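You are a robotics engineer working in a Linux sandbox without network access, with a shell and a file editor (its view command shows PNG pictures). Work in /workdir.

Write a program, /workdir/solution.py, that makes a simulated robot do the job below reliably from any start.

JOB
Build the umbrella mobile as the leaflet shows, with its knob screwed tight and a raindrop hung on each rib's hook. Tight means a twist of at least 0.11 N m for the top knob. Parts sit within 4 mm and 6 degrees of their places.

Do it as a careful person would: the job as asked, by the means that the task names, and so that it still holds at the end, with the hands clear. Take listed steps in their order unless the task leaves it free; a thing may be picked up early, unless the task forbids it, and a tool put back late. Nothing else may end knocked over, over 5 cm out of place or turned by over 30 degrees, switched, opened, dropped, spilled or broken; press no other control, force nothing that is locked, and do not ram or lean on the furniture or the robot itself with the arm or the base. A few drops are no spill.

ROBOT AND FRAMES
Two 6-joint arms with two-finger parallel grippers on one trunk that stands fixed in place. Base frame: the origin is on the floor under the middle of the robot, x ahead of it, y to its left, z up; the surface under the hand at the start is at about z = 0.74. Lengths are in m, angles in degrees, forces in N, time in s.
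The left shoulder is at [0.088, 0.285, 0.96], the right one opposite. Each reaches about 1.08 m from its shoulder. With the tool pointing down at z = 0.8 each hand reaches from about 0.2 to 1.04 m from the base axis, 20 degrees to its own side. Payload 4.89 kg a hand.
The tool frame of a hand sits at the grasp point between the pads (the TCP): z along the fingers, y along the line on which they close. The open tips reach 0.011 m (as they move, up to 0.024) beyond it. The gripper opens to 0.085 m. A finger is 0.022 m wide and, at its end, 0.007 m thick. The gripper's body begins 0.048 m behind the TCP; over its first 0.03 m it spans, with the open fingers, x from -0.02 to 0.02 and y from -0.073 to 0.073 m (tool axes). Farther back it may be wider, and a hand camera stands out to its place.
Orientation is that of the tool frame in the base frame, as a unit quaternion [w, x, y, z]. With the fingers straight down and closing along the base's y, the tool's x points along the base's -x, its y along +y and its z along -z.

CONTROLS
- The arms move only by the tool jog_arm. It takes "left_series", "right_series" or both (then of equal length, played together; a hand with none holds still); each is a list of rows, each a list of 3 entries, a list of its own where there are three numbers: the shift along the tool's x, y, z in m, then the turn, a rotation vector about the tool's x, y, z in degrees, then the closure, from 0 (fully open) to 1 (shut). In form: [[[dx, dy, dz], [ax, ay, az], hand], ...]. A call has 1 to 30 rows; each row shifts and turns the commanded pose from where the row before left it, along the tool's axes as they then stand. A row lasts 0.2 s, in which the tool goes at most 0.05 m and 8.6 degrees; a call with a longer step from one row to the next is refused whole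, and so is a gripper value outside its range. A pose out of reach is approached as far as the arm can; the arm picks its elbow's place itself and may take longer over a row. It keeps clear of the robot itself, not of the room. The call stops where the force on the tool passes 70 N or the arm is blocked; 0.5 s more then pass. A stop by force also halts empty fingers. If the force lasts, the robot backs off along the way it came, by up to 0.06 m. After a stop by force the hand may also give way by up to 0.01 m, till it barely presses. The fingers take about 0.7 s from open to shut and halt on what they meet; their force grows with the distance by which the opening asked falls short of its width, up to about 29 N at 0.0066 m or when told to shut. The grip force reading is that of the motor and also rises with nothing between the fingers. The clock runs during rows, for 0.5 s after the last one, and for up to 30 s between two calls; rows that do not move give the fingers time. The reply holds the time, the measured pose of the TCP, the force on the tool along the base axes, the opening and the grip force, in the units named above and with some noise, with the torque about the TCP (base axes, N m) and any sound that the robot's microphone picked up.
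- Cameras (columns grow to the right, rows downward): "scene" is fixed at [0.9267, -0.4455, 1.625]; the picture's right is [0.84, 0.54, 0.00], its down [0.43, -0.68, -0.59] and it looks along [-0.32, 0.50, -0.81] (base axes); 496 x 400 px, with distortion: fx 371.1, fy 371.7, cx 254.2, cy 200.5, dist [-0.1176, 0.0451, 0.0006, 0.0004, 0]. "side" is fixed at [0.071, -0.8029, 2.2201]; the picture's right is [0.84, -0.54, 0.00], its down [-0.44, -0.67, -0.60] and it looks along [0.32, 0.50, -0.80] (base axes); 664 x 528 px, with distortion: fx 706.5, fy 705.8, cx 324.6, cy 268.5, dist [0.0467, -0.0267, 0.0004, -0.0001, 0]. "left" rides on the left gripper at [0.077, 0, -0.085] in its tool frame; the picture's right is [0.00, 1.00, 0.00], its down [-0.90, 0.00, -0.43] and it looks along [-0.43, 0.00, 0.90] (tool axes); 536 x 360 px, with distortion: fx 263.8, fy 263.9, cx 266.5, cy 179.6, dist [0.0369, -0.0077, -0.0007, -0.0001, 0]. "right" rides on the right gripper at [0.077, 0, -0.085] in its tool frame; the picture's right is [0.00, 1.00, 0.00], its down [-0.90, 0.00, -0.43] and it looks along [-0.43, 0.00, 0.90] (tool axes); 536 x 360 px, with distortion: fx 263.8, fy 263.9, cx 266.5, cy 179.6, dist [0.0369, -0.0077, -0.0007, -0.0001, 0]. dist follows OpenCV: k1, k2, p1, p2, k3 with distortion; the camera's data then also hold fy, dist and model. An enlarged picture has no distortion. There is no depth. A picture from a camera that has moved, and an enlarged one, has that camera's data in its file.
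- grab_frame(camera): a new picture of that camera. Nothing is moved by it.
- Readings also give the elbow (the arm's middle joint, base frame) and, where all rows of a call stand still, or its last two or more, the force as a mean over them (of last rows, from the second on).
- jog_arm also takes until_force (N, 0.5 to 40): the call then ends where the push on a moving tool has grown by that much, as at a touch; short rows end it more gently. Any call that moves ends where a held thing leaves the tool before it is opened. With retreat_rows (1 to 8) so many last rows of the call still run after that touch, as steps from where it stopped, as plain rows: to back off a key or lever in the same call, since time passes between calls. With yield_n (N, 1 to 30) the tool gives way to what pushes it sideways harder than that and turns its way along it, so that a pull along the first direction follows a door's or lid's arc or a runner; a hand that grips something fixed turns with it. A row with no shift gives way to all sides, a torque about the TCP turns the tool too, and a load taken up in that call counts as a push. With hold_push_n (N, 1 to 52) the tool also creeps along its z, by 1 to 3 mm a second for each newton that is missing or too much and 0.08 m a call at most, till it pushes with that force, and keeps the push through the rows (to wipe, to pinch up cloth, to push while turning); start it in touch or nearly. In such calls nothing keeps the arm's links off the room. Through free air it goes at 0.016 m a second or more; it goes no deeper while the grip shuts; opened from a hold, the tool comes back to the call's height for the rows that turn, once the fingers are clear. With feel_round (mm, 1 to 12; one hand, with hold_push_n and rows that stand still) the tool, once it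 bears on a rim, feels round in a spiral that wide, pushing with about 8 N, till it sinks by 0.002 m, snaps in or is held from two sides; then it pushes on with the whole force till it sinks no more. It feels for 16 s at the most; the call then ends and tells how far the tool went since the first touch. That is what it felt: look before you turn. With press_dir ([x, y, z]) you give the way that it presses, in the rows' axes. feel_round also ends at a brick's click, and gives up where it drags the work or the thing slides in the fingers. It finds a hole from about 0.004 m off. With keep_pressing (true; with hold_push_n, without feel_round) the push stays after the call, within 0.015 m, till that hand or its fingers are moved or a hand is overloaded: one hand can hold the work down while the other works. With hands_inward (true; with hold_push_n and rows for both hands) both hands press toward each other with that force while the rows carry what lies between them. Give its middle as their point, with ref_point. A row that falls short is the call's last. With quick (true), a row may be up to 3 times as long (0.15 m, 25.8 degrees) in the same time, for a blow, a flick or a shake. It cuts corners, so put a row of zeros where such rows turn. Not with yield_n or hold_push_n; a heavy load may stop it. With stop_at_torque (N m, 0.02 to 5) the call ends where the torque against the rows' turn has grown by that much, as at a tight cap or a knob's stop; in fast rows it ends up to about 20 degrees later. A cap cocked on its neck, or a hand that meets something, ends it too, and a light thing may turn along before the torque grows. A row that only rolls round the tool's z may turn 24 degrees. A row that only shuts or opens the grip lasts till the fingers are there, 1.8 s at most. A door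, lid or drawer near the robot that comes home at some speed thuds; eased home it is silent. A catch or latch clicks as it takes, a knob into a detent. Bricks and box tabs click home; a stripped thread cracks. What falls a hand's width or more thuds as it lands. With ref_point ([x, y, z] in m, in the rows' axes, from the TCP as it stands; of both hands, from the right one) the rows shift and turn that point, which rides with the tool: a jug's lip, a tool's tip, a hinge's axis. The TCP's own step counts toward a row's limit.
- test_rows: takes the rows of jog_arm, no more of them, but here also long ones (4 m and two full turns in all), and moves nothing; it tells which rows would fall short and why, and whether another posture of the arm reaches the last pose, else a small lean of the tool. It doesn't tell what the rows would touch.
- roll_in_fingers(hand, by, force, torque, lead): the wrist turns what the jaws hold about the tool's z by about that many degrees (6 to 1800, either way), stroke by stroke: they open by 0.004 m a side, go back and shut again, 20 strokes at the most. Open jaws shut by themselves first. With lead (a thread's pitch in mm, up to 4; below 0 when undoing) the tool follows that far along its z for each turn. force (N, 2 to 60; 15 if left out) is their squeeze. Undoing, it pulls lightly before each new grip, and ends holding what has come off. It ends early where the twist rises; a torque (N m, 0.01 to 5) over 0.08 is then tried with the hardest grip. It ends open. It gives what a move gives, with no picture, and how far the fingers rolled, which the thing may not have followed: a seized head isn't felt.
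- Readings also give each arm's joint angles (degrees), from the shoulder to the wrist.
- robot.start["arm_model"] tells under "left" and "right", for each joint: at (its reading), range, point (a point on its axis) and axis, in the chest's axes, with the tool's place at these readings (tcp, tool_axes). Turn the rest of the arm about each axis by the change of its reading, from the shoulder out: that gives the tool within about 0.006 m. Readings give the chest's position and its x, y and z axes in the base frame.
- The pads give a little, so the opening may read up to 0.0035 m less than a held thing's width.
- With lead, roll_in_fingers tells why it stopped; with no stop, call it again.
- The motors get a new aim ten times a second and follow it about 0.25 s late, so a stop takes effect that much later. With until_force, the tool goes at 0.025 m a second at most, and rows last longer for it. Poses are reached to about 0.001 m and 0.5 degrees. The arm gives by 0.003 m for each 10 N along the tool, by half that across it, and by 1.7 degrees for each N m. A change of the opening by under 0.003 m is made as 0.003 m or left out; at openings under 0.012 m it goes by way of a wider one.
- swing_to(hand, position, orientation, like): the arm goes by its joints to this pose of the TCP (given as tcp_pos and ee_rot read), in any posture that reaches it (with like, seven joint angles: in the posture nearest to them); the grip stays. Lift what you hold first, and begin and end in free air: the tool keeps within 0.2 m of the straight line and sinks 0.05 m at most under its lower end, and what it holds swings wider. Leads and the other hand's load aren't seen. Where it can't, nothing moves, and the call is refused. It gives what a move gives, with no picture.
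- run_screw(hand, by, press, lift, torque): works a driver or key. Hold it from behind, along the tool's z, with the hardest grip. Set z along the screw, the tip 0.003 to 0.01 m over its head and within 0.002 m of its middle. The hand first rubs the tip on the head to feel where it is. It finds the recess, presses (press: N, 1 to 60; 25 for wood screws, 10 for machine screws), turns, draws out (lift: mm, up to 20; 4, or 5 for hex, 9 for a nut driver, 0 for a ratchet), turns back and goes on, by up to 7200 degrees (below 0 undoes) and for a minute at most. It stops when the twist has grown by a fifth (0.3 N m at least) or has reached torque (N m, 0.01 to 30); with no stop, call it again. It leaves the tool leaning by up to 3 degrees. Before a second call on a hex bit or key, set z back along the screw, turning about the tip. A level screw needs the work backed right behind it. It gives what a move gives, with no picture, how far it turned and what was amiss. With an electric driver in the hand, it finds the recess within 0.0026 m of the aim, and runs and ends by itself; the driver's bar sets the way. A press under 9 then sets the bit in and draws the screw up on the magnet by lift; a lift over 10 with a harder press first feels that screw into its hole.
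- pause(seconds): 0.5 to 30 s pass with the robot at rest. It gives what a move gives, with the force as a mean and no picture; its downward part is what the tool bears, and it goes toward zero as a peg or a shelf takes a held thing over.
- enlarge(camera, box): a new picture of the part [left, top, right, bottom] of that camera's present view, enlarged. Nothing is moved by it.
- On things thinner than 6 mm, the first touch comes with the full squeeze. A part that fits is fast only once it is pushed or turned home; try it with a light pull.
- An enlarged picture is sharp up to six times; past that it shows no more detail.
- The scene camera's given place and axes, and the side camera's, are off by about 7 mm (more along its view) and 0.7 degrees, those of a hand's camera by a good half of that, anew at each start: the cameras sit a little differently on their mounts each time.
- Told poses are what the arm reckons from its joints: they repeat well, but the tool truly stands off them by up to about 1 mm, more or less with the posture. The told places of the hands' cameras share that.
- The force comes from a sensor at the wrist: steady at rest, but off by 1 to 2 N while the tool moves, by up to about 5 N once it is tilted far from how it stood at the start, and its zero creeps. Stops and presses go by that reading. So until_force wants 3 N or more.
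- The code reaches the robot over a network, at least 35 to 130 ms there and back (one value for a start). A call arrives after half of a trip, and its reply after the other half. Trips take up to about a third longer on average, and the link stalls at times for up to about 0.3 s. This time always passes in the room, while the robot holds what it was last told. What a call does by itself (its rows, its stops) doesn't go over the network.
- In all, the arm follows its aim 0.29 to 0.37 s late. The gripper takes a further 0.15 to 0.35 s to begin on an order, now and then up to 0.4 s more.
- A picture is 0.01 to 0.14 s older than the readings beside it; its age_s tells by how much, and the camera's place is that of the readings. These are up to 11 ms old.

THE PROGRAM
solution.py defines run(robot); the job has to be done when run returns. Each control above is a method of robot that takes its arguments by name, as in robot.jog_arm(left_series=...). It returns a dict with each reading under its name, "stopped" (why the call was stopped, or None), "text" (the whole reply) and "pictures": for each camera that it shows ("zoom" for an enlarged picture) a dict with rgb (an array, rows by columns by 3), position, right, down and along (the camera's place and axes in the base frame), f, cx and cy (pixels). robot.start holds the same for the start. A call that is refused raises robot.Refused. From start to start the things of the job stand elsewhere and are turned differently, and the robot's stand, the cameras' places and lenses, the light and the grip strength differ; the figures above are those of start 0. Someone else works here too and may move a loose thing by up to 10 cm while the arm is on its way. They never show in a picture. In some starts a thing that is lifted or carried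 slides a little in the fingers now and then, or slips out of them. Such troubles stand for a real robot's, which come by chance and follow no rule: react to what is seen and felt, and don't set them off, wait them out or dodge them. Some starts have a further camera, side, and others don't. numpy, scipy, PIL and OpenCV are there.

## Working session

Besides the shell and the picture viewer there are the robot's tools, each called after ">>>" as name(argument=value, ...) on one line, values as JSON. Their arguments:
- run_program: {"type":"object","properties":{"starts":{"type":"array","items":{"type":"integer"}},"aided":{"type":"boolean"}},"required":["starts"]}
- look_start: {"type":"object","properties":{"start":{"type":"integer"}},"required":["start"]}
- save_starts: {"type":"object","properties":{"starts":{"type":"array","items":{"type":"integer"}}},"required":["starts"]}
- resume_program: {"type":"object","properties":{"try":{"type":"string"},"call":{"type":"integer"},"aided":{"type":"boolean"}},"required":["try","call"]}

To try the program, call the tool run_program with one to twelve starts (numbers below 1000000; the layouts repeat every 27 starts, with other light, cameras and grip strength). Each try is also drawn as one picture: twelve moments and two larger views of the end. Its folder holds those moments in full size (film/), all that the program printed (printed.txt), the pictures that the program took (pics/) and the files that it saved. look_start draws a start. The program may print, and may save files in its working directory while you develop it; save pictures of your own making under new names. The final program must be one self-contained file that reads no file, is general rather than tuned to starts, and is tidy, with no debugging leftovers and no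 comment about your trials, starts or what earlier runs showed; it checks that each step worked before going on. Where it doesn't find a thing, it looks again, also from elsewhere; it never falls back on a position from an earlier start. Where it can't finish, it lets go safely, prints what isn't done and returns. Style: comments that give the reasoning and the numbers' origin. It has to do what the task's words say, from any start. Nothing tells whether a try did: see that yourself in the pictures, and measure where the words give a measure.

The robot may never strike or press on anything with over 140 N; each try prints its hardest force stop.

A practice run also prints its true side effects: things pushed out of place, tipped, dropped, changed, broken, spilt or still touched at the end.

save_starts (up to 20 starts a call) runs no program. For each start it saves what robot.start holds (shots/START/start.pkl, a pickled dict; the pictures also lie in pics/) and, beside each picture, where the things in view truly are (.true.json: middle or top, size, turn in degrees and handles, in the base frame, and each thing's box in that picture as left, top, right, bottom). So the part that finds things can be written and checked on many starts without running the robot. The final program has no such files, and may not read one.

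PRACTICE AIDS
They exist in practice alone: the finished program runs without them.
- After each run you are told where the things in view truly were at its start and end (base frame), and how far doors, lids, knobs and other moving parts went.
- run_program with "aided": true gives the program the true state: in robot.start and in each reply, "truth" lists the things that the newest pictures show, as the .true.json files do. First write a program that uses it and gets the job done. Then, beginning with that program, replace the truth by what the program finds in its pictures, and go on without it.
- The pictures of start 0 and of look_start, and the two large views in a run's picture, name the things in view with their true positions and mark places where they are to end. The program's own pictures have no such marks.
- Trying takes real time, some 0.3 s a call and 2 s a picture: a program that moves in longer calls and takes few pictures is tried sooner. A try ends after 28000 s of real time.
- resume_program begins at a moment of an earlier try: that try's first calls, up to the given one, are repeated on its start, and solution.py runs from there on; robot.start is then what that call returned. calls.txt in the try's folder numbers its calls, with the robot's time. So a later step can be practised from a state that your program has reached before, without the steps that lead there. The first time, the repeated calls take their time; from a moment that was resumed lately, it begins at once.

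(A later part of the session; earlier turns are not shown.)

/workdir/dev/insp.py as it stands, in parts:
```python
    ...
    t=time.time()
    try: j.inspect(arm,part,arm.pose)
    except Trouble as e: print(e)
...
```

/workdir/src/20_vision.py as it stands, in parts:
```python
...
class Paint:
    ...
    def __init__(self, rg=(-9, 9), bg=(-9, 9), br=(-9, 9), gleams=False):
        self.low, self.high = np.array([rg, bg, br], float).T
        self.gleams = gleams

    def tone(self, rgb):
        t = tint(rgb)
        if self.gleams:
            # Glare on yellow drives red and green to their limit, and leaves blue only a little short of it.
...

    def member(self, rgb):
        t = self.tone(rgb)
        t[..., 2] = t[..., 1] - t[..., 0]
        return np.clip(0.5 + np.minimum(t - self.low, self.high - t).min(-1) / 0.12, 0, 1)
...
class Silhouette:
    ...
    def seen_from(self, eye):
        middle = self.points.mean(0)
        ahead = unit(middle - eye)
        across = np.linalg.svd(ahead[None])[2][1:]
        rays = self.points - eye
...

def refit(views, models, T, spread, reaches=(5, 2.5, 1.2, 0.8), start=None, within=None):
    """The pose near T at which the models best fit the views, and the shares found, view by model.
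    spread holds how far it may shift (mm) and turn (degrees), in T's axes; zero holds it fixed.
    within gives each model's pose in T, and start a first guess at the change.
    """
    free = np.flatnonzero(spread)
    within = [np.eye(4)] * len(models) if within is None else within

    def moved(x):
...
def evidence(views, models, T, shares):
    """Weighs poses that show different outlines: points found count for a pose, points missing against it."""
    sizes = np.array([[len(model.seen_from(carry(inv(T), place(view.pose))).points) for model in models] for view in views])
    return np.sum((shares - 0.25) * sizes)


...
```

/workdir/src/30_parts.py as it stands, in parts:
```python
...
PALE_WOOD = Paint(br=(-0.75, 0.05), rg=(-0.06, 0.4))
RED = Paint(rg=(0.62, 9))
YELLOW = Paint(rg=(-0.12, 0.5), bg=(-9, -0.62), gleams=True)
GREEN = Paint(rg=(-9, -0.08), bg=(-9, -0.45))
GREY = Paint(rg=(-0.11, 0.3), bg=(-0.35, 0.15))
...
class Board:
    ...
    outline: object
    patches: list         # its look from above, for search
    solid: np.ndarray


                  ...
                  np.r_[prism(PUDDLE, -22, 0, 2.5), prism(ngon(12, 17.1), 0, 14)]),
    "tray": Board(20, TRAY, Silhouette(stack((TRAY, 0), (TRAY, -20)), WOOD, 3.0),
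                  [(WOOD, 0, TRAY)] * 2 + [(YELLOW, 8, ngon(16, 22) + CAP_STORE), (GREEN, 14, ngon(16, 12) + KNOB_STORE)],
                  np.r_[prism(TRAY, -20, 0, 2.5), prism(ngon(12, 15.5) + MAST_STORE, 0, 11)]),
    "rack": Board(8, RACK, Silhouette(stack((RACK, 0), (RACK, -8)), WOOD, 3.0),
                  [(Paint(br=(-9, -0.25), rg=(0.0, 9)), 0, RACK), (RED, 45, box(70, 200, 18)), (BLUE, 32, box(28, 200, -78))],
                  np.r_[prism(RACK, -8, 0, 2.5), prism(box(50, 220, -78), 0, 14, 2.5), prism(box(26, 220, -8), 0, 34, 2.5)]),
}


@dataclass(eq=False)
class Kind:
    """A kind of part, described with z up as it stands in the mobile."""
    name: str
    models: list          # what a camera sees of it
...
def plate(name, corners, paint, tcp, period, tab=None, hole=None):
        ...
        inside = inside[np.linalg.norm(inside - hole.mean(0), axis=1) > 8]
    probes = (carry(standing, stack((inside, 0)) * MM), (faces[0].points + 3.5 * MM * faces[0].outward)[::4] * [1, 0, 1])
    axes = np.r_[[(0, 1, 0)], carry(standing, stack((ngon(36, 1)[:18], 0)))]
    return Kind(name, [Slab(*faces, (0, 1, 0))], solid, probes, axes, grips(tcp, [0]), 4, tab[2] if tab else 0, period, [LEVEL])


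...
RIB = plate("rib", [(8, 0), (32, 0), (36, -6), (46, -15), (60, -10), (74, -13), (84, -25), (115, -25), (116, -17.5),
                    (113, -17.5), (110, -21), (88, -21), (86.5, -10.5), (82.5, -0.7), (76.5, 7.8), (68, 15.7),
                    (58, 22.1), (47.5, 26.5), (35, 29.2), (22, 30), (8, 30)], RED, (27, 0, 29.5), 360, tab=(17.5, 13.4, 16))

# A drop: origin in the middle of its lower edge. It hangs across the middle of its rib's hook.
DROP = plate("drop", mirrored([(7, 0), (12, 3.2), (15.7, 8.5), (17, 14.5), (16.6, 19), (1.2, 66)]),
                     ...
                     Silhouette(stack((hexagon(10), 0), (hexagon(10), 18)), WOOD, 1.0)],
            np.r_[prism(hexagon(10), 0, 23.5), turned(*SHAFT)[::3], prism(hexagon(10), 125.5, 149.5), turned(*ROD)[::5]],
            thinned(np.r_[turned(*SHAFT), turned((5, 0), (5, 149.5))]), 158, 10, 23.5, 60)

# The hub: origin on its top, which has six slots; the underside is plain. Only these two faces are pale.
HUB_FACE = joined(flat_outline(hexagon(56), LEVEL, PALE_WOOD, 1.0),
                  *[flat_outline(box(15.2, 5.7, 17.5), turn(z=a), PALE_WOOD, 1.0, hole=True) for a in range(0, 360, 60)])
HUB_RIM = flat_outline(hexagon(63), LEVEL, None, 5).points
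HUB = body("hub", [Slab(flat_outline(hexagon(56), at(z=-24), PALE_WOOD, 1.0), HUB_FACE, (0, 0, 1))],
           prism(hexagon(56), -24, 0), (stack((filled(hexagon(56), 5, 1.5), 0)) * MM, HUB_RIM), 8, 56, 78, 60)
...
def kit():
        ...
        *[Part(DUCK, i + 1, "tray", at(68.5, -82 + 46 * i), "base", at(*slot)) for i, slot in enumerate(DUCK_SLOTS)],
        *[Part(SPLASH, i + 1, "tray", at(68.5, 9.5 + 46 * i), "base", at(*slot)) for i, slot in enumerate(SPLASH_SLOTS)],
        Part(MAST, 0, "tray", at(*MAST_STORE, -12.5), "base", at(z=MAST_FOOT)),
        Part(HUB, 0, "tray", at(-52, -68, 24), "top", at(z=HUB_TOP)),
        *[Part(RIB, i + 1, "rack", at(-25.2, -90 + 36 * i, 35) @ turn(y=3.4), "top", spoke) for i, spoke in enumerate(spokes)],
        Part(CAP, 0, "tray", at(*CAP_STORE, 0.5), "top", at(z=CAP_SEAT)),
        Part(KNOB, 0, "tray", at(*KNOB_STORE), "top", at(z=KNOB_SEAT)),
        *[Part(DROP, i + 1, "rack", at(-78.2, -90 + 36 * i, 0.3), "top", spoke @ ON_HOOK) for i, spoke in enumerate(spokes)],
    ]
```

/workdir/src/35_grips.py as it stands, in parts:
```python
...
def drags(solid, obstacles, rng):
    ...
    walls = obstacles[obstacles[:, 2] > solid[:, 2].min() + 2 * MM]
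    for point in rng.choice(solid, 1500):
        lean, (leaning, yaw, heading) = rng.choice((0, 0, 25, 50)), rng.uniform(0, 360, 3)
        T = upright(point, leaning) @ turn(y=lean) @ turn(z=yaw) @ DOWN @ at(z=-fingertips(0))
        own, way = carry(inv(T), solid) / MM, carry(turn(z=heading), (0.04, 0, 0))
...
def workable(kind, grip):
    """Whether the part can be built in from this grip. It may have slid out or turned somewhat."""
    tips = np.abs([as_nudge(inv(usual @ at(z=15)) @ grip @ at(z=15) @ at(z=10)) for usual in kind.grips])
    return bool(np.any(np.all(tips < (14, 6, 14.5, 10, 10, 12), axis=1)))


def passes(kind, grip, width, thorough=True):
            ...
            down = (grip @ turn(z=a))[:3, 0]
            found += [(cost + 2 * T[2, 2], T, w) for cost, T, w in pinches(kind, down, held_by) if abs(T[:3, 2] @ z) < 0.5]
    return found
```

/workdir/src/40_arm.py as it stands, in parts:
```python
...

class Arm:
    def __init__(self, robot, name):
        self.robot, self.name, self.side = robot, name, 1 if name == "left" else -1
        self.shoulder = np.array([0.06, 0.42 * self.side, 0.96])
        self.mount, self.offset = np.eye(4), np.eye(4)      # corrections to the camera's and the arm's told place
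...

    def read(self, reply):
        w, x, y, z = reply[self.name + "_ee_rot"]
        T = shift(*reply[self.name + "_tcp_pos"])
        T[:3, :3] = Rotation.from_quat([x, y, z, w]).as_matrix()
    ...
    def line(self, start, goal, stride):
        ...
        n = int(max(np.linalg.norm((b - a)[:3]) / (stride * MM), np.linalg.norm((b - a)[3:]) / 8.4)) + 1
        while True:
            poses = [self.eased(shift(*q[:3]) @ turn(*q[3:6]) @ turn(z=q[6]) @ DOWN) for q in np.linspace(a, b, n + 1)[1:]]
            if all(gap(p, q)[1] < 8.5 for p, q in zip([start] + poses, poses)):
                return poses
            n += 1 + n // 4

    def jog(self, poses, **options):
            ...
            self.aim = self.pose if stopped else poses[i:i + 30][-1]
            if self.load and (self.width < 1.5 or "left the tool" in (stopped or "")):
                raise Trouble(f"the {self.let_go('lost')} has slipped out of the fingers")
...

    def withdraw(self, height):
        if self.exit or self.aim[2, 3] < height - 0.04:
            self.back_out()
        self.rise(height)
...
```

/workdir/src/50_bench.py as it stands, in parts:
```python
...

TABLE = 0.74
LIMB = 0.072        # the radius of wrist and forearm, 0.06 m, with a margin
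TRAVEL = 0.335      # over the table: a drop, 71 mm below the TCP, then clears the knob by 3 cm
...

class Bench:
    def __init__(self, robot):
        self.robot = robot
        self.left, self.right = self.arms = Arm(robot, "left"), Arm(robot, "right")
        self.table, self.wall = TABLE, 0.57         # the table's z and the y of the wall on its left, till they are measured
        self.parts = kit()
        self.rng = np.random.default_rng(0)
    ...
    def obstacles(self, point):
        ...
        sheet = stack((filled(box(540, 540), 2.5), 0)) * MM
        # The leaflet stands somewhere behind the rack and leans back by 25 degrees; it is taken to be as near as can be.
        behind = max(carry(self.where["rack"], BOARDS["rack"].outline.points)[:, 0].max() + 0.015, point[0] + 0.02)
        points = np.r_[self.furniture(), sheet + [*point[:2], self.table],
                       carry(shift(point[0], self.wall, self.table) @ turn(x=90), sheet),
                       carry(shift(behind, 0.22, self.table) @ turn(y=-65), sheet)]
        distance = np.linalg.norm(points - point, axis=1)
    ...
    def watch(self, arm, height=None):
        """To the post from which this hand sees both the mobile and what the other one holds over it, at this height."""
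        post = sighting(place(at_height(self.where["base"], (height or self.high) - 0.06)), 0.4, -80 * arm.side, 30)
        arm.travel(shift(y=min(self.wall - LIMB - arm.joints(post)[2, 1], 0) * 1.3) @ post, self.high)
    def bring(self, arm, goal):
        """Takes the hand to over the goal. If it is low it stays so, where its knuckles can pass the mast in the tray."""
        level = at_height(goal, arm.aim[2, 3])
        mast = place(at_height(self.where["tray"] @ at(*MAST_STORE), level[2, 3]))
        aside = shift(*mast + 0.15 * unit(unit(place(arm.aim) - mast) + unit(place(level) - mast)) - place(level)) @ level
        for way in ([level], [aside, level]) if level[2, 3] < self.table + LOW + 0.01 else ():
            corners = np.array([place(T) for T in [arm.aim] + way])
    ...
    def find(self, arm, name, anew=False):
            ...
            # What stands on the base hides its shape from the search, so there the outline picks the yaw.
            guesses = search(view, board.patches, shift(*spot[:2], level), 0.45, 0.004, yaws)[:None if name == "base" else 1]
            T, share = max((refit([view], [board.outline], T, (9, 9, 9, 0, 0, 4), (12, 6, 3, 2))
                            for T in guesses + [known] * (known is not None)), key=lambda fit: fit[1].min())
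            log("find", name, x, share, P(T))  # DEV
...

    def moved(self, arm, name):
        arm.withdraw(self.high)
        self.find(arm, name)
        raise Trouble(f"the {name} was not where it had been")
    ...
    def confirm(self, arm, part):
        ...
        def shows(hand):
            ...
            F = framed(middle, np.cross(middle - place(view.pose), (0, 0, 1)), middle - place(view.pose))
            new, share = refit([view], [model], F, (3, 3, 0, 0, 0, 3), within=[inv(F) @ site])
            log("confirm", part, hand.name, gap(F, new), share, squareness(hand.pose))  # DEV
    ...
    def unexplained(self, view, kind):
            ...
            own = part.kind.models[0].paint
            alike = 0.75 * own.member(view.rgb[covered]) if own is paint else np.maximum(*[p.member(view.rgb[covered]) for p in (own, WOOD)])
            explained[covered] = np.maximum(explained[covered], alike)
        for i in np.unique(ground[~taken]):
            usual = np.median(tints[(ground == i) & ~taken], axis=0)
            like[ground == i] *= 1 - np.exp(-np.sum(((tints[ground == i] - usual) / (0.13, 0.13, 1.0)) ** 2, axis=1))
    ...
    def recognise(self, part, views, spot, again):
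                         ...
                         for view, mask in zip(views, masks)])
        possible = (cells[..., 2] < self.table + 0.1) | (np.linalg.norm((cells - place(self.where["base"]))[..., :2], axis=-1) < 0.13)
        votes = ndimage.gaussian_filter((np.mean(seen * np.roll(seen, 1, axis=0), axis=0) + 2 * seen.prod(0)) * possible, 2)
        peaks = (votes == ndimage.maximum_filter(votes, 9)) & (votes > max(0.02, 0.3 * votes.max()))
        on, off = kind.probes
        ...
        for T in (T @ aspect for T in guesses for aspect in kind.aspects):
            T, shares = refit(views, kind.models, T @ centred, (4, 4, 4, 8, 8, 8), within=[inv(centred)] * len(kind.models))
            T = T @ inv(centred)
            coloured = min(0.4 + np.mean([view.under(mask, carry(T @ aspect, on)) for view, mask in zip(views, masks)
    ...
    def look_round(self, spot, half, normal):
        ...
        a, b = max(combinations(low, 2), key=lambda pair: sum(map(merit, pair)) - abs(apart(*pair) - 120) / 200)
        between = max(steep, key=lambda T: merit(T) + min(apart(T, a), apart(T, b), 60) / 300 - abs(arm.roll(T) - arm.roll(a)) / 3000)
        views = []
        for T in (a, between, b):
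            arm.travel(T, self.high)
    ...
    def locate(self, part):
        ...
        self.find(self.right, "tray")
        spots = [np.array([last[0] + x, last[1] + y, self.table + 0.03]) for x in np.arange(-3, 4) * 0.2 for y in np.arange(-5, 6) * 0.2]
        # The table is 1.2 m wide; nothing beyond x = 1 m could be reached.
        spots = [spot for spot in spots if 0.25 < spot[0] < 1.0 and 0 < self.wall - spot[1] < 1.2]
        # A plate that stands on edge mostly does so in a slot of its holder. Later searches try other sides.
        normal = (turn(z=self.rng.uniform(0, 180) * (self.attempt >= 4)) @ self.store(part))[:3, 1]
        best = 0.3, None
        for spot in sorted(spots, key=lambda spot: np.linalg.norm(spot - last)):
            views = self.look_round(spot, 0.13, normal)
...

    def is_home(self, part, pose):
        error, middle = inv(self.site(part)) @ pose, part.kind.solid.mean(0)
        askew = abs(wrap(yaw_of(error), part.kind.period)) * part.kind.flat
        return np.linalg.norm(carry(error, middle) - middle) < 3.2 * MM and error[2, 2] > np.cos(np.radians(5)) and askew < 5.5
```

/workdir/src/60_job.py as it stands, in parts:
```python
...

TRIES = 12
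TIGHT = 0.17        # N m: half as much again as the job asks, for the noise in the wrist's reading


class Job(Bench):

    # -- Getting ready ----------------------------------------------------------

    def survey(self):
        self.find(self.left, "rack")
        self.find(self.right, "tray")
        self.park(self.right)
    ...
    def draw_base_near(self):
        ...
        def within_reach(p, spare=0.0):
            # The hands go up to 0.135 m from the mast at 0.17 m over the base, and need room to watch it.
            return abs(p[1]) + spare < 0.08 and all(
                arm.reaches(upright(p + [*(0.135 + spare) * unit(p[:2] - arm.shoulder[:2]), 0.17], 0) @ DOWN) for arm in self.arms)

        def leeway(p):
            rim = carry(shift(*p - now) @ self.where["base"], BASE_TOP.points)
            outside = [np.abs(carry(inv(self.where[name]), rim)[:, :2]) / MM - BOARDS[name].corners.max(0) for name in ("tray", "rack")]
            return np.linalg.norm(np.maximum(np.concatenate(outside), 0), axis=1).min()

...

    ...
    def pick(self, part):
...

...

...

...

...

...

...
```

```bash
cd /workdir && cat > /tmp/e8.py <<'EOF'
exec(open('/workdir/dev/sub.py').read())
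sub('src/20_vision.py',
('''    sizes = np.array([[len(model.seen_from(carry(inv(T), place(view.pose))).points) for model in models] for view in views])
    return np.sum((shares - 0.25) * sizes)
''','''    eyes = [carry(inv(T), place(view.pose)) for view in views]
    sizes = np.array([[len(model.seen_from(eye).points) for model in models] for eye in eyes])
    # Up to a quarter of a wrong outline can fall on other edges by chance.
    return np.sum((shares - 0.25) * sizes)
'''),
('''        self.gleams = gleams

    def tone(self, rgb):
''','''        self.gleams = gleams

    def tone(self, rgb):
        """The tint, as it would be without glare."""
'''),
('''    def member(self, rgb):
''','''    def member(self, rgb):
        """From 0 outside the ranges to 1 inside them, softly over about twice the grain."""
'''),
('''        middle = self.points.mean(0)
        ahead = unit(middle - eye)
''','''        """The outline runs along the convex hull of the corners as this eye sees them."""
        middle = self.points.mean(0)
        ahead = unit(middle - eye)
'''))
sub('src/30_parts.py',
('''    "tray": Board(20, TRAY, Silhouette(stack((TRAY, 0), (TRAY, -20)), WOOD, 3.0),
                  [(WOOD, 0, TRAY)] * 2 + [(YELLOW, 8, ngon(16, 22) + CAP_STORE), (GREEN, 14, ngon(16, 12) + KNOB_STORE)],
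                  np.r_[prism(TRAY, -20, 0, 2.5), prism(ngon(12, 15.5) + MAST_STORE, 0, 11)]),
    "rack": Board(8, RACK, Silhouette(stack((RACK, 0), (RACK, -8)), WOOD, 3.0),
                  [(Paint(br=(-9, -0.25), rg=(0.0, 9)), 0, RACK), (RED, 45, box(70, 200, 18)), (BLUE, 32, box(28, 200, -78))],
                  np.r_[prism(RACK, -8, 0, 2.5), prism(box(50, 220, -78), 0, 14, 2.5), prism(box(26, 220, -8), 0, 34, 2.5)]),
''','''    "tray": Board(20, TRAY, Silhouette(stack((TRAY, 0), (TRAY, -20)), WOOD, 3.0),
                  [(WOOD, 0, TRAY), (WOOD, 0, TRAY),
                   (YELLOW, 8, ngon(16, 22) + CAP_STORE), (GREEN, 14, ngon(16, 12) + KNOB_STORE)],
                  np.r_[prism(TRAY, -20, 0, 2.5), prism(ngon(12, 15.5) + MAST_STORE, 0, 11)]),
    "rack": Board(8, RACK, Silhouette(stack((RACK, 0), (RACK, -8)), WOOD, 3.0),
                  [(WOOD_OR_RED, 0, RACK), (RED, 45, box(70, 200, 18)), (BLUE, 32, box(28, 200, -78))],
                  np.r_[prism(RACK, -8, 0, 2.5), prism(box(50, 220, -78), 0, 14, 2.5),
                        prism(box(26, 220, -8), 0, 34, 2.5)]),
'''),
('''RED = Paint(rg=(0.62, 9))
''','''RED = Paint(rg=(0.62, 9))
WOOD_OR_RED = Paint(br=(-9, -0.25), rg=(0.0, 9))
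'''),
('''    patches: list         # its look from above, for search
    solid: np.ndarray
''','''    patches: list         # its look from above, for search; one that is listed twice counts double
    solid: np.ndarray     # points all over it
'''),
('''    probes = (carry(standing, stack((inside, 0)) * MM), (faces[0].points + 3.5 * MM * faces[0].outward)[::4] * [1, 0, 1])
''','''    beside = (faces[0].points + 3.5 * MM * faces[0].outward)[::4] * [1, 0, 1]
    probes = carry(standing, stack((inside, 0)) * MM), beside
'''),
('''    return Kind(name, [Slab(*faces, (0, 1, 0))], solid, probes, axes, grips(tcp, [0]), 4, tab[2] if tab else 0, period, [LEVEL])
''','''    depth = tab[2] if tab else 0
    return Kind(name, [Slab(*faces, (0, 1, 0))], solid, probes, axes, grips(tcp, [0]), 4, depth, period, [LEVEL])
'''),
('''                    (113, -17.5), (110, -21), (88, -21), (86.5, -10.5), (82.5, -0.7), (76.5, 7.8), (68, 15.7),
                    (58, 22.1), (47.5, 26.5), (35, 29.2), (22, 30), (8, 30)], RED, (27, 0, 29.5), 360, tab=(17.5, 13.4, 16))
''','''                    (113, -17.5), (110, -21), (88, -21), (86.5, -10.5), (82.5, -0.7), (76.5, 7.8), (68, 15.7),
                    (58, 22.1), (47.5, 26.5), (35, 29.2), (22, 30), (8, 30)],
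            RED, (27, 0, 29.5), 360, tab=(17.5, 13.4, 16))
'''),
('''            np.r_[prism(hexagon(10), 0, 23.5), turned(*SHAFT)[::3], prism(hexagon(10), 125.5, 149.5), turned(*ROD)[::5]],
''','''            np.r_[prism(hexagon(10), 0, 23.5), turned(*SHAFT)[::3],
                  prism(hexagon(10), 125.5, 149.5), turned(*ROD)[::5]],
'''),
('''HUB_FACE = joined(flat_outline(hexagon(56), LEVEL, PALE_WOOD, 1.0),
                  *[flat_outline(box(15.2, 5.7, 17.5), turn(z=a), PALE_WOOD, 1.0, hole=True) for a in range(0, 360, 60)])
''','''HUB_FACE = joined(flat_outline(hexagon(56), LEVEL, PALE_WOOD, 1.0),
                  *[flat_outline(box(15.2, 5.7, 17.5), turn(z=a), PALE_WOOD, 1.0, hole=True)
                    for a in range(0, 360, 60)])
'''),
('''@dataclass(eq=False)
class Part:
''','''@dataclass(eq=False)
class Part:
    """One piece of the kit, and how far it has come."""
'''),
('''        *[Part(SPLASH, i + 1, "tray", at(68.5, 9.5 + 46 * i), "base", at(*slot)) for i, slot in enumerate(SPLASH_SLOTS)],
''','''        *[Part(SPLASH, i + 1, "tray", at(68.5, 9.5 + 46 * i), "base", at(*slot))
          for i, slot in enumerate(SPLASH_SLOTS)],
'''),
('''        *[Part(RIB, i + 1, "rack", at(-25.2, -90 + 36 * i, 35) @ turn(y=3.4), "top", spoke) for i, spoke in enumerate(spokes)],
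''','''        *[Part(RIB, i + 1, "rack", at(-25.2, -90 + 36 * i, 35) @ turn(y=3.4), "top", spoke)
          for i, spoke in enumerate(spokes)],
'''),
('''        *[Part(DROP, i + 1, "rack", at(-78.2, -90 + 36 * i, 0.3), "top", spoke @ ON_HOOK) for i, spoke in enumerate(spokes)],
''','''        *[Part(DROP, i + 1, "rack", at(-78.2, -90 + 36 * i, 0.3), "top", spoke @ ON_HOOK)
          for i, spoke in enumerate(spokes)],
'''))
sub('src/35_grips.py',
('''            found += [(cost + 2 * T[2, 2], T, w) for cost, T, w in pinches(kind, down, held_by) if abs(T[:3, 2] @ z) < 0.5]
''','''            found += [(cost + 2 * T[2, 2], T, w) for cost, T, w in pinches(kind, down, held_by)
                      if abs(T[:3, 2] @ z) < 0.5]
'''),
('''    for point in rng.choice(solid, 1500):
        lean, (leaning, yaw, heading) = rng.choice((0, 0, 25, 50)), rng.uniform(0, 360, 3)
''','''    for point in rng.choice(solid, 3000):
        lean, (leaning, yaw, heading) = rng.choice((0, 0, 25, 45, 60)), rng.uniform(0, 360, 3)
'''),
('''    """Whether the part can be built in from this grip. It may have slid out or turned somewhat."""
''','''    """Whether the part can be built in from this grip.

    The fingertips may be off a usual grip by about half a pad's length and width, and by 10 degrees.
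    """
'''))
sub('src/40_arm.py',
('''class Arm:
''','''class Arm:
    """Moves one hand by poses in the base frame, and keeps track of what it holds."""

'''),
('''    def read(self, reply):
''','''    def read(self, reply):
        """Takes this hand's readings from a reply."""
'''),
('''        while True:
            poses = [self.eased(shift(*q[:3]) @ turn(*q[3:6]) @ turn(z=q[6]) @ DOWN) for q in np.linspace(a, b, n + 1)[1:]]
            if all(gap(p, q)[1] < 8.5 for p, q in zip([start] + poses, poses)):
                return poses
            n += 1 + n // 4
''','''        # Leaning to keep within reach adds to the turn, which may call for more rows.
        for _ in range(12):
            poses = [self.eased(shift(*q[:3]) @ turn(*q[3:6]) @ turn(z=q[6]) @ DOWN)
                     for q in np.linspace(a, b, n + 1)[1:]]
            if all(gap(p, q)[1] < 8.5 for p, q in zip([start] + poses, poses)):
                return poses
            n += 1 + n // 4
        raise Trouble(f"the {self.name} hand has no smooth way there")
'''),
('''    def withdraw(self, height):
''','''    def withdraw(self, height):
        """Clear of whatever the hand is at, and up to this height."""
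'''),
('''            if self.load and (self.width < 1.5 or''','''            # The thinnest part reads 4 mm, empty fingers next to nothing.
            if self.load and (self.width < 1.5 or'''))
sub('src/50_bench.py',
('''TABLE = 0.74
''','''TABLE = 0.74        # the table's height as the task gives it; it is felt for in calibrate
'''),
('''class Bench:
    def __init__(self, robot):
''','''class Bench:
    """What is known of the table and the things on it, and the means of finding it out."""

    def __init__(self, robot):
'''),
('''        self.table, self.wall = TABLE, 0.57         # the table's z and the y of the wall on its left, till they are measured
''','''        self.table, self.wall = TABLE, None     # the table's z, and the y of the wall on its left
        self.attempt = 0                        # how often the present step has failed
'''),
('''        # The leaflet stands somewhere behind the rack and leans back by 25 degrees; it is taken to be as near as can be.
''','''        # The leaflet stands somewhere behind the rack, leaning back by 25 degrees. It is taken to be as near as can be.
'''),
('shift(behind, 0.22, self.table)','shift(behind, self.wall - 0.35, self.table)'),
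('''        """To the post from which this hand sees both the mobile and what the other one holds over it, at this height."""
''','''        """To the post from which this hand sees both the mobile and what the other one holds at this height."""
'''),
('''        """Takes the hand to over the goal. If it is low it stays so, where its knuckles can pass the mast in the tray."""
''','''        """Takes the hand to over the goal. If it is low it stays so, where it can pass the mast in the tray.

        The gripper spans 73 mm to either side, so it keeps 95 mm from the mast, if need be by a way round.
        """
'''),
('''        aside = shift(*mast + 0.15 * unit(unit(place(arm.aim) - mast) + unit(place(level) - mast)) - place(level)) @ level
''','''        halfway = unit(unit(place(arm.aim) - mast) + unit(place(level) - mast))
        aside = shift(*mast + 0.15 * halfway - place(level)) @ level
'''),
('''            guesses = search(view, board.patches, shift(*spot[:2], level), 0.45, 0.004, yaws)[:None if name == "base" else 1]
''','''            guesses = search(view, board.patches, shift(*spot[:2], level), 0.45, 0.004, yaws)
            guesses = guesses if name == "base" else guesses[:1]
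'''),
('''    def moved(self, arm, name):
''','''    def moved(self, arm, name):
        """A board does not show where it should: finds it anew and ends the step, to be run again."""
'''),
('''            alike = 0.75 * own.member(view.rgb[covered]) if own is paint else np.maximum(*[p.member(view.rgb[covered]) for p in (own, WOOD)])
''','''            painted, bare = own.member(view.rgb[covered]), WOOD.member(view.rgb[covered])
            alike = 0.75 * painted if own is paint else np.maximum(painted, bare)
'''),
('''        for i in np.unique(ground[~taken]):
''','''        # Nor does the usual tint of the table, or of a board, count on it.
        for i in np.unique(ground[~taken]):
'''),
('''        possible = (cells[..., 2] < self.table + 0.1) | (np.linalg.norm((cells - place(self.where["base"]))[..., :2], axis=-1) < 0.13)
        votes = ndimage.gaussian_filter((np.mean(seen * np.roll(seen, 1, axis=0), axis=0) + 2 * seen.prod(0)) * possible, 2)
''','''        over_base = np.linalg.norm((cells - place(self.where["base"]))[..., :2], axis=-1) < 0.13
        votes = np.mean(seen * np.roll(seen, 1, axis=0), axis=0) + 2 * seen.prod(0)
        votes = ndimage.gaussian_filter(votes * (over_base | (cells[..., 2] < self.table + 0.1)), 2)
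'''),
('''            T, shares = refit(views, kind.models, T @ centred, (4, 4, 4, 8, 8, 8), within=[inv(centred)] * len(kind.models))
''','''            T, shares = refit(views, kind.models, T @ centred, (4, 4, 4, 8, 8, 8), within=inv(centred))
'''),
('''        between = max(steep, key=lambda T: merit(T) + min(apart(T, a), apart(T, b), 60) / 300 - abs(arm.roll(T) - arm.roll(a)) / 3000)
''','''        between = max(steep, key=lambda T: merit(T) + min(apart(T, a), apart(T, b), 60) / 300
                      - abs(arm.roll(T) - arm.roll(a)) / 3000)
'''),
('''        spots = [np.array([last[0] + x, last[1] + y, self.table + 0.03]) for x in np.arange(-3, 4) * 0.2 for y in np.arange(-5, 6) * 0.2]
''','''        spots = [np.array([last[0] + x, last[1] + y, self.table + 0.03])
                 for x in np.arange(-3, 4) * 0.2 for y in np.arange(-5, 6) * 0.2]
'''),
('''    def is_home(self, part, pose):
''','''    def is_home(self, part, pose):
        """Whether the pose is within the job's 4 mm and 6 degrees of the part's site, with a little to spare."""
'''),
('''        return np.linalg.norm(carry(error, middle) - middle) < 3.2 * MM and error[2, 2] > np.cos(np.radians(5)) and askew < 5.5
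''','''        return (np.linalg.norm(carry(error, middle) - middle) < 3.2 * MM
                and error[2, 2] > np.cos(np.radians(5)) and askew < 5.5)
'''),
('''within=[inv(F) @ site])''','''within=inv(F) @ site)'''),
('''        best = 0.3, None
''','''        # Stray edges bear out a fifth of an outline or so, the part itself half of it or more.
        best = 0.3, None
'''))
sub('src/20_vision.py',
('''def refit(views, models, T, spread, reaches=(5, 2.5, 1.2, 0.8), start=None, within=None):''',
 '''def refit(views, models, T, spread, reaches=(5, 2.5, 1.2, 0.8), start=None, within=np.eye(4)):'''),
('''    within gives each model's pose in T, and start a first guess at the change.''','''    within gives the models' pose in T, or one for each, and start a first guess at the change.'''),
('''    within = [np.eye(4)] * len(models) if within is None else within
''','''    within = np.broadcast_to(within, (len(models), 4, 4))
'''))
sub('src/60_job.py',
('''TRIES = 12
''','''TRIES = 12          # of one step; getting a fallen part upright again can take several
'''),
('''class Job(Bench):

''','''class Job(Bench):
    """The handling: every step checks its outcome, and raises Trouble if that is not as it should be."""

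'''),
('''    def survey(self):
''','''    def survey(self):
        """Finds rack, tray and base, and brings both arms and their cameras into one frame."""
'''),
('''            return abs(p[1]) + spare < 0.08 and all(
                arm.reaches(upright(p + [*(0.135 + spare) * unit(p[:2] - arm.shoulder[:2]), 0.17], 0) @ DOWN) for arm in self.arms)

        def leeway(p):
''','''            return abs(p[1]) + spare < 0.08 and all(
                arm.reaches(upright(p + [*(0.135 + spare) * unit(p[:2] - arm.shoulder[:2]), 0.17], 0) @ DOWN)
                for arm in self.arms)

        def leeway(p):
            """How far (mm) the base would be from tray and rack."""
'''),
('''            outside = [np.abs(carry(inv(self.where[name]), rim)[:, :2]) / MM - BOARDS[name].corners.max(0) for name in ("tray", "rack")]
''','''            outside = [np.abs(carry(inv(self.where[name]), rim)[:, :2]) / MM - BOARDS[name].corners.max(0)
                       for name in ("tray", "rack")]
'''),
('''        return min(((extra + self.awkwardness(arm, self.where[part.frame] @ site @ grip, True), site) for site in sites),
                   key=lambda option: option[0])
''','''        costs = [extra + self.awkwardness(arm, self.where[part.frame] @ site @ grip, True) for site in sites]
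        return min(costs), sites[np.argmin(costs)]
'''),
('''        # Ducks and splashes bounce far if they fall, and need not be carried over anything tall.
''','''        # Ducks and splashes need not pass over anything tall, so they stay low, where a fall does least harm.
'''),
('''    def inspect(self, arm, part, toward):
        """Shows the part to the cameras, to see how it really sits in the fingers.

        The hand stands with its own camera over the mast, turned as near to the pose toward as
        leaves the part open to the watching hand. That looks at the back of a finger where the part
        reaches well beyond the pads and may swing between them, else through the gap between the fingers.
        """
        watcher, kind = self.other(arm), part.kind
        self.watch(watcher)
        by_faces = kind.flat and abs(part.pose[1, 1]) > 0.7
        shows = []
        for yaw in (90, 270) if by_faces or kind is MAST else (0, 180):
            tcp = place(upright(place(at_height(self.where["base"], self.high)), yaw - 80 * watcher.side) @ at(77))
            shows.append(upright(tcp, yaw + bearing(tcp - place(watcher.pose @ CAMERA))) @ DOWN)
        self.bring(arm, min(shows, key=lambda T: abs(arm.roll(T) - arm.roll(toward)) + 999 * (abs(arm.roll(T)) > 165)))
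        self.watch(watcher, arm.aim[2, 3])
        tool, points = arm.pose @ at(z=15), carry(arm.pose @ part.pose, kind.solid)
        views = [watcher.look(points, 30)] + ([] if by_faces else [arm.look(points, 15)])
        views[0].displace(-arm.bias)
        play''','''    def present(self, arm, part, by_faces):
        """Shows the part in the fingers to the cameras. Returns their views, the watching hand's first.

        The hand stands with its own camera over the mast, turned as near to how it will build the part in
        as leaves that open to the watching hand. This looks at the back of a finger where the part reaches
        well beyond the pads and may swing between them, else through the gap between the fingers.
        """
        watcher, grip = self.other(arm), inv(part.pose)
        roll = arm.roll(self.where[part.frame] @ self.best_site(arm, part, grip)[1] @ grip)
        self.watch(watcher)
        shows = []
        for yaw in (90, 270) if by_faces or part.kind is MAST else (0, 180):
            tcp = place(upright(place(at_height(self.where["base"], self.high)), yaw - 80 * watcher.side) @ at(77))
            shows.append(upright(tcp, yaw + bearing(tcp - place(watcher.pose @ CAMERA))) @ DOWN)
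        self.bring(arm, min(shows, key=lambda T: abs(arm.roll(T) - roll) + 999 * (abs(arm.roll(T)) > 165)))
        self.watch(watcher, arm.aim[2, 3])
        points = carry(arm.pose @ part.pose, part.kind.solid)
        view = watcher.look(points, 30)
        view.displace(-arm.bias)
        if not by_faces:
            return [view, arm.look(points, 15)]
        # The arms agree to a millimetre or two only. A pad that shows clearly before a plate tells by how much.
        near_pad = pad(np.sign(carry(inv(arm.pose), place(view.pose))[1]), part.kind.models[0].paint)
        seen, share = refit([view], [near_pad], arm.pose, (1, 0, 1, 0, 0, 0), (3, 1.5, 0.8))
        log("pad", as_nudge(inv(arm.pose) @ seen), share)  # DEV
        if share.min() > 0.2:
            arm.bias = arm.bias + place(seen) - place(arm.pose)
            view.displace(place(arm.pose) - place(seen))
        return [view]

    def inspect(self, arm, part):
        """Measures how the part really sits in the fingers."""
        kind = part.kind
        by_faces = kind.flat and abs(part.pose[1, 1]) > 0.7
        views = self.present(arm, part, by_faces)
        tool = arm.pose @ at(z=15)          # the middle of the pads
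        play'''),
('''        play = np.array(part.play) * (1, 0, 1, 0, 1, 0) if by_faces else np.maximum(part.play, (0, 0.3, 0, 0.5, 0, 0))
''','''        play = np.array(part.play) * (1, 0, 1, 0, 1, 0) if by_faces else np.maximum(part.play, (0, 0.3, 0, 0.5, 0, 0))
'''),
('''                    new, shares = refit(views, kind.models, tool, play, (6, 3, 1.5, 0.8), start, [within] * len(kind.models))
                    fits.append((evidence(views, kind.models, new @ within, shares + 0.05 * (not fits)), new @ within, shares))
''','''                    new, shares = refit(views, kind.models, tool, play, (6, 3, 1.5, 0.8), start, within)
                    # The first is what is expected, and gives way only to a clearly better fit.
                    weight = evidence(views, kind.models, new @ within, shares + 0.05 * (not fits))
                    fits.append((weight, new @ within, shares))
'''),
('''        # The arms agree to a millimetre or two only. A pad that shows clearly before a plate tells by how much.
        if by_faces:
            near_pad = pad(np.sign(carry(inv(tool), place(views[0].pose))[1]), kind.models[0].paint)
            seen, share = refit(views, [near_pad], arm.pose, (1, 0, 1, 0, 0, 0), (3, 1.5, 0.8))
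            log("pad", as_nudge(inv(arm.pose) @ seen), share)  # DEV
            if share.min() > 0.2:
                arm.bias = arm.bias + place(seen) - place(arm.pose)
                views[0].displace(place(arm.pose) - place(seen))

''',''),
('''            starts = [(x, 0, z, 0, pitch, 0) for x in (0, -8, 8) for z in range(-6, 25, 6) for pitch in range(-30, 31, 15)]
''','''            starts = [(x, 0, z, 0, pitch, 0)
                      for x in (0, -8, 8) for z in range(-6, 25, 6) for pitch in range(-30, 31, 15)]
'''),
('''                found = search(views[0], [(face.paint, 0, face.points[:, ::2] / MM)], plane, 0.09, 0.001, range(-120, 121, 8))
''','''                patch = face.paint, 0, face.points[:, ::2] / MM
                found = search(views[0], [patch], plane, 0.09, 0.001, range(-120, 121, 8))
'''),
('''                grip = inv(part.pose)
                self.inspect(arm, part, self.where[part.frame] @ self.best_site(arm, part, grip)[1] @ grip)
''','''                self.inspect(arm, part)
'''),
('''        space = np.minimum(cdist(spots, furniture[::20, :2]).min(1), 0.12) - 0.1 * np.abs(spots[:, 1]) + 0.1 * spots[:, 0]
''','''        # 12 cm of room are enough; beyond that, a place away from the table's edges is better.
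        space = np.minimum(cdist(spots, furniture[::20, :2]).min(1), 0.12) + 0.1 * (spots[:, 0] - np.abs(spots[:, 1]))
'''),
('''            if goals:
                break
''','''            if goals:
                break
        else:
            raise Trouble(f"there is no room to lay down the {part}")
'''),
('''    def insert(self, arm, part):
''','''    def insert(self, arm, part):
        """Measures where the part is to go, just before it goes there, and seats it."""
'''),
('''            goal = min((self.site(knob) @ at(z=4) @ grip for grip in KNOB.grips if grip[2, 2] < -0.999), key=lambda T: abs(arm.roll(T)))
''','''            goal = min((self.site(knob) @ at(z=4) @ grip for grip in KNOB.grips if grip[2, 2] < -0.999),
                       key=lambda T: abs(arm.roll(T)))
'''),
('''            self.hang(arm, part) if part.kind is DROP else self.insert(arm, part)
''','''            if part.kind is DROP:
                self.hang(arm, part)
            else:
                self.insert(arm, part)
'''),
('''    def build(self):
''','''    def build(self):
        """Goes through the leaflet's steps in their order."""
'''),
('''def run(robot):
''','''def run(robot):
    """Builds the mobile as far as it can be built, takes the hands away and says what is left."""
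'''))
EOF
python3 /tmp/e8.py && python3 build.py final && awk 'length>120{print FILENAME": "FNR": "$0}' solution.py; sed -i 's/j.inspect(arm,part,arm.pose)/j.inspect(arm,part)/' dev/insp.py; python3 dev/insp.py 028:170 30 020:65 85; python3 dev/rec.py 028:170 277 49; cp /tmp/keep.py solution.py
```

```text
2052 lines
solution.py: 1677:         options = [option for option in drags(solid, obstacles, self.rng) if self.approachable(arm, option[1], furniture)]
pad [-1.59  0.    0.89 -0.   -0.   -0.  ] [[0.32]]
inspect splash 1 [ 19.67   0.    23.5   -0.   -50.78  -0.  ] [0.88]
028:170 30 1.4s False 2
pad [-0.08 -0.   -0.55  0.   -0.    0.  ] [[0.28]]
inspect splash 2 [-1.18 -0.   -0.01  0.   -0.2   0.  ] [0.37]
020:65 85 1.5s True 1104
028:170 277 cap 0.59 [580.86  90.92 748.02  18.06 176.16   2.45] 1.4s
028:170 49 splash 1 0.47 [820.96 125.16 756.85  18.57 -68.09  26.87] 1.1s
```

```bash
cd /workdir && cat > /tmp/e9.py <<'EOF'
exec(open('/workdir/dev/sub.py').read())
sub('src/60_job.py',
('''        options = [option for option in drags(solid, obstacles, self.rng) if self.approachable(arm, option[1], furniture)]
''','''        options = [way for way in drags(solid, obstacles, self.rng) if self.approachable(arm, way[1], furniture)]
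'''))
EOF
python3 /tmp/e9.py; cp -r src src_029; cat dev/mk.sh; dev/mk.sh 29 "dict(duck=0.3,splash=0.4,mast=0.3,hub=0.3,rib=0.15,cap=0.6,knob=0.4,drop=0.2)"
```

```text
#!/bin/bash
# dev/mk.sh SEED 'dict of probabilities' [build args]
cd /workdir; (echo "CH_SEED=$1; CH_P=$2"; cat dev/chaos.py) > /tmp/chaos.py; shift 2; python3 build.py extra=/tmp/chaos.py "$@"
2180 lines
```

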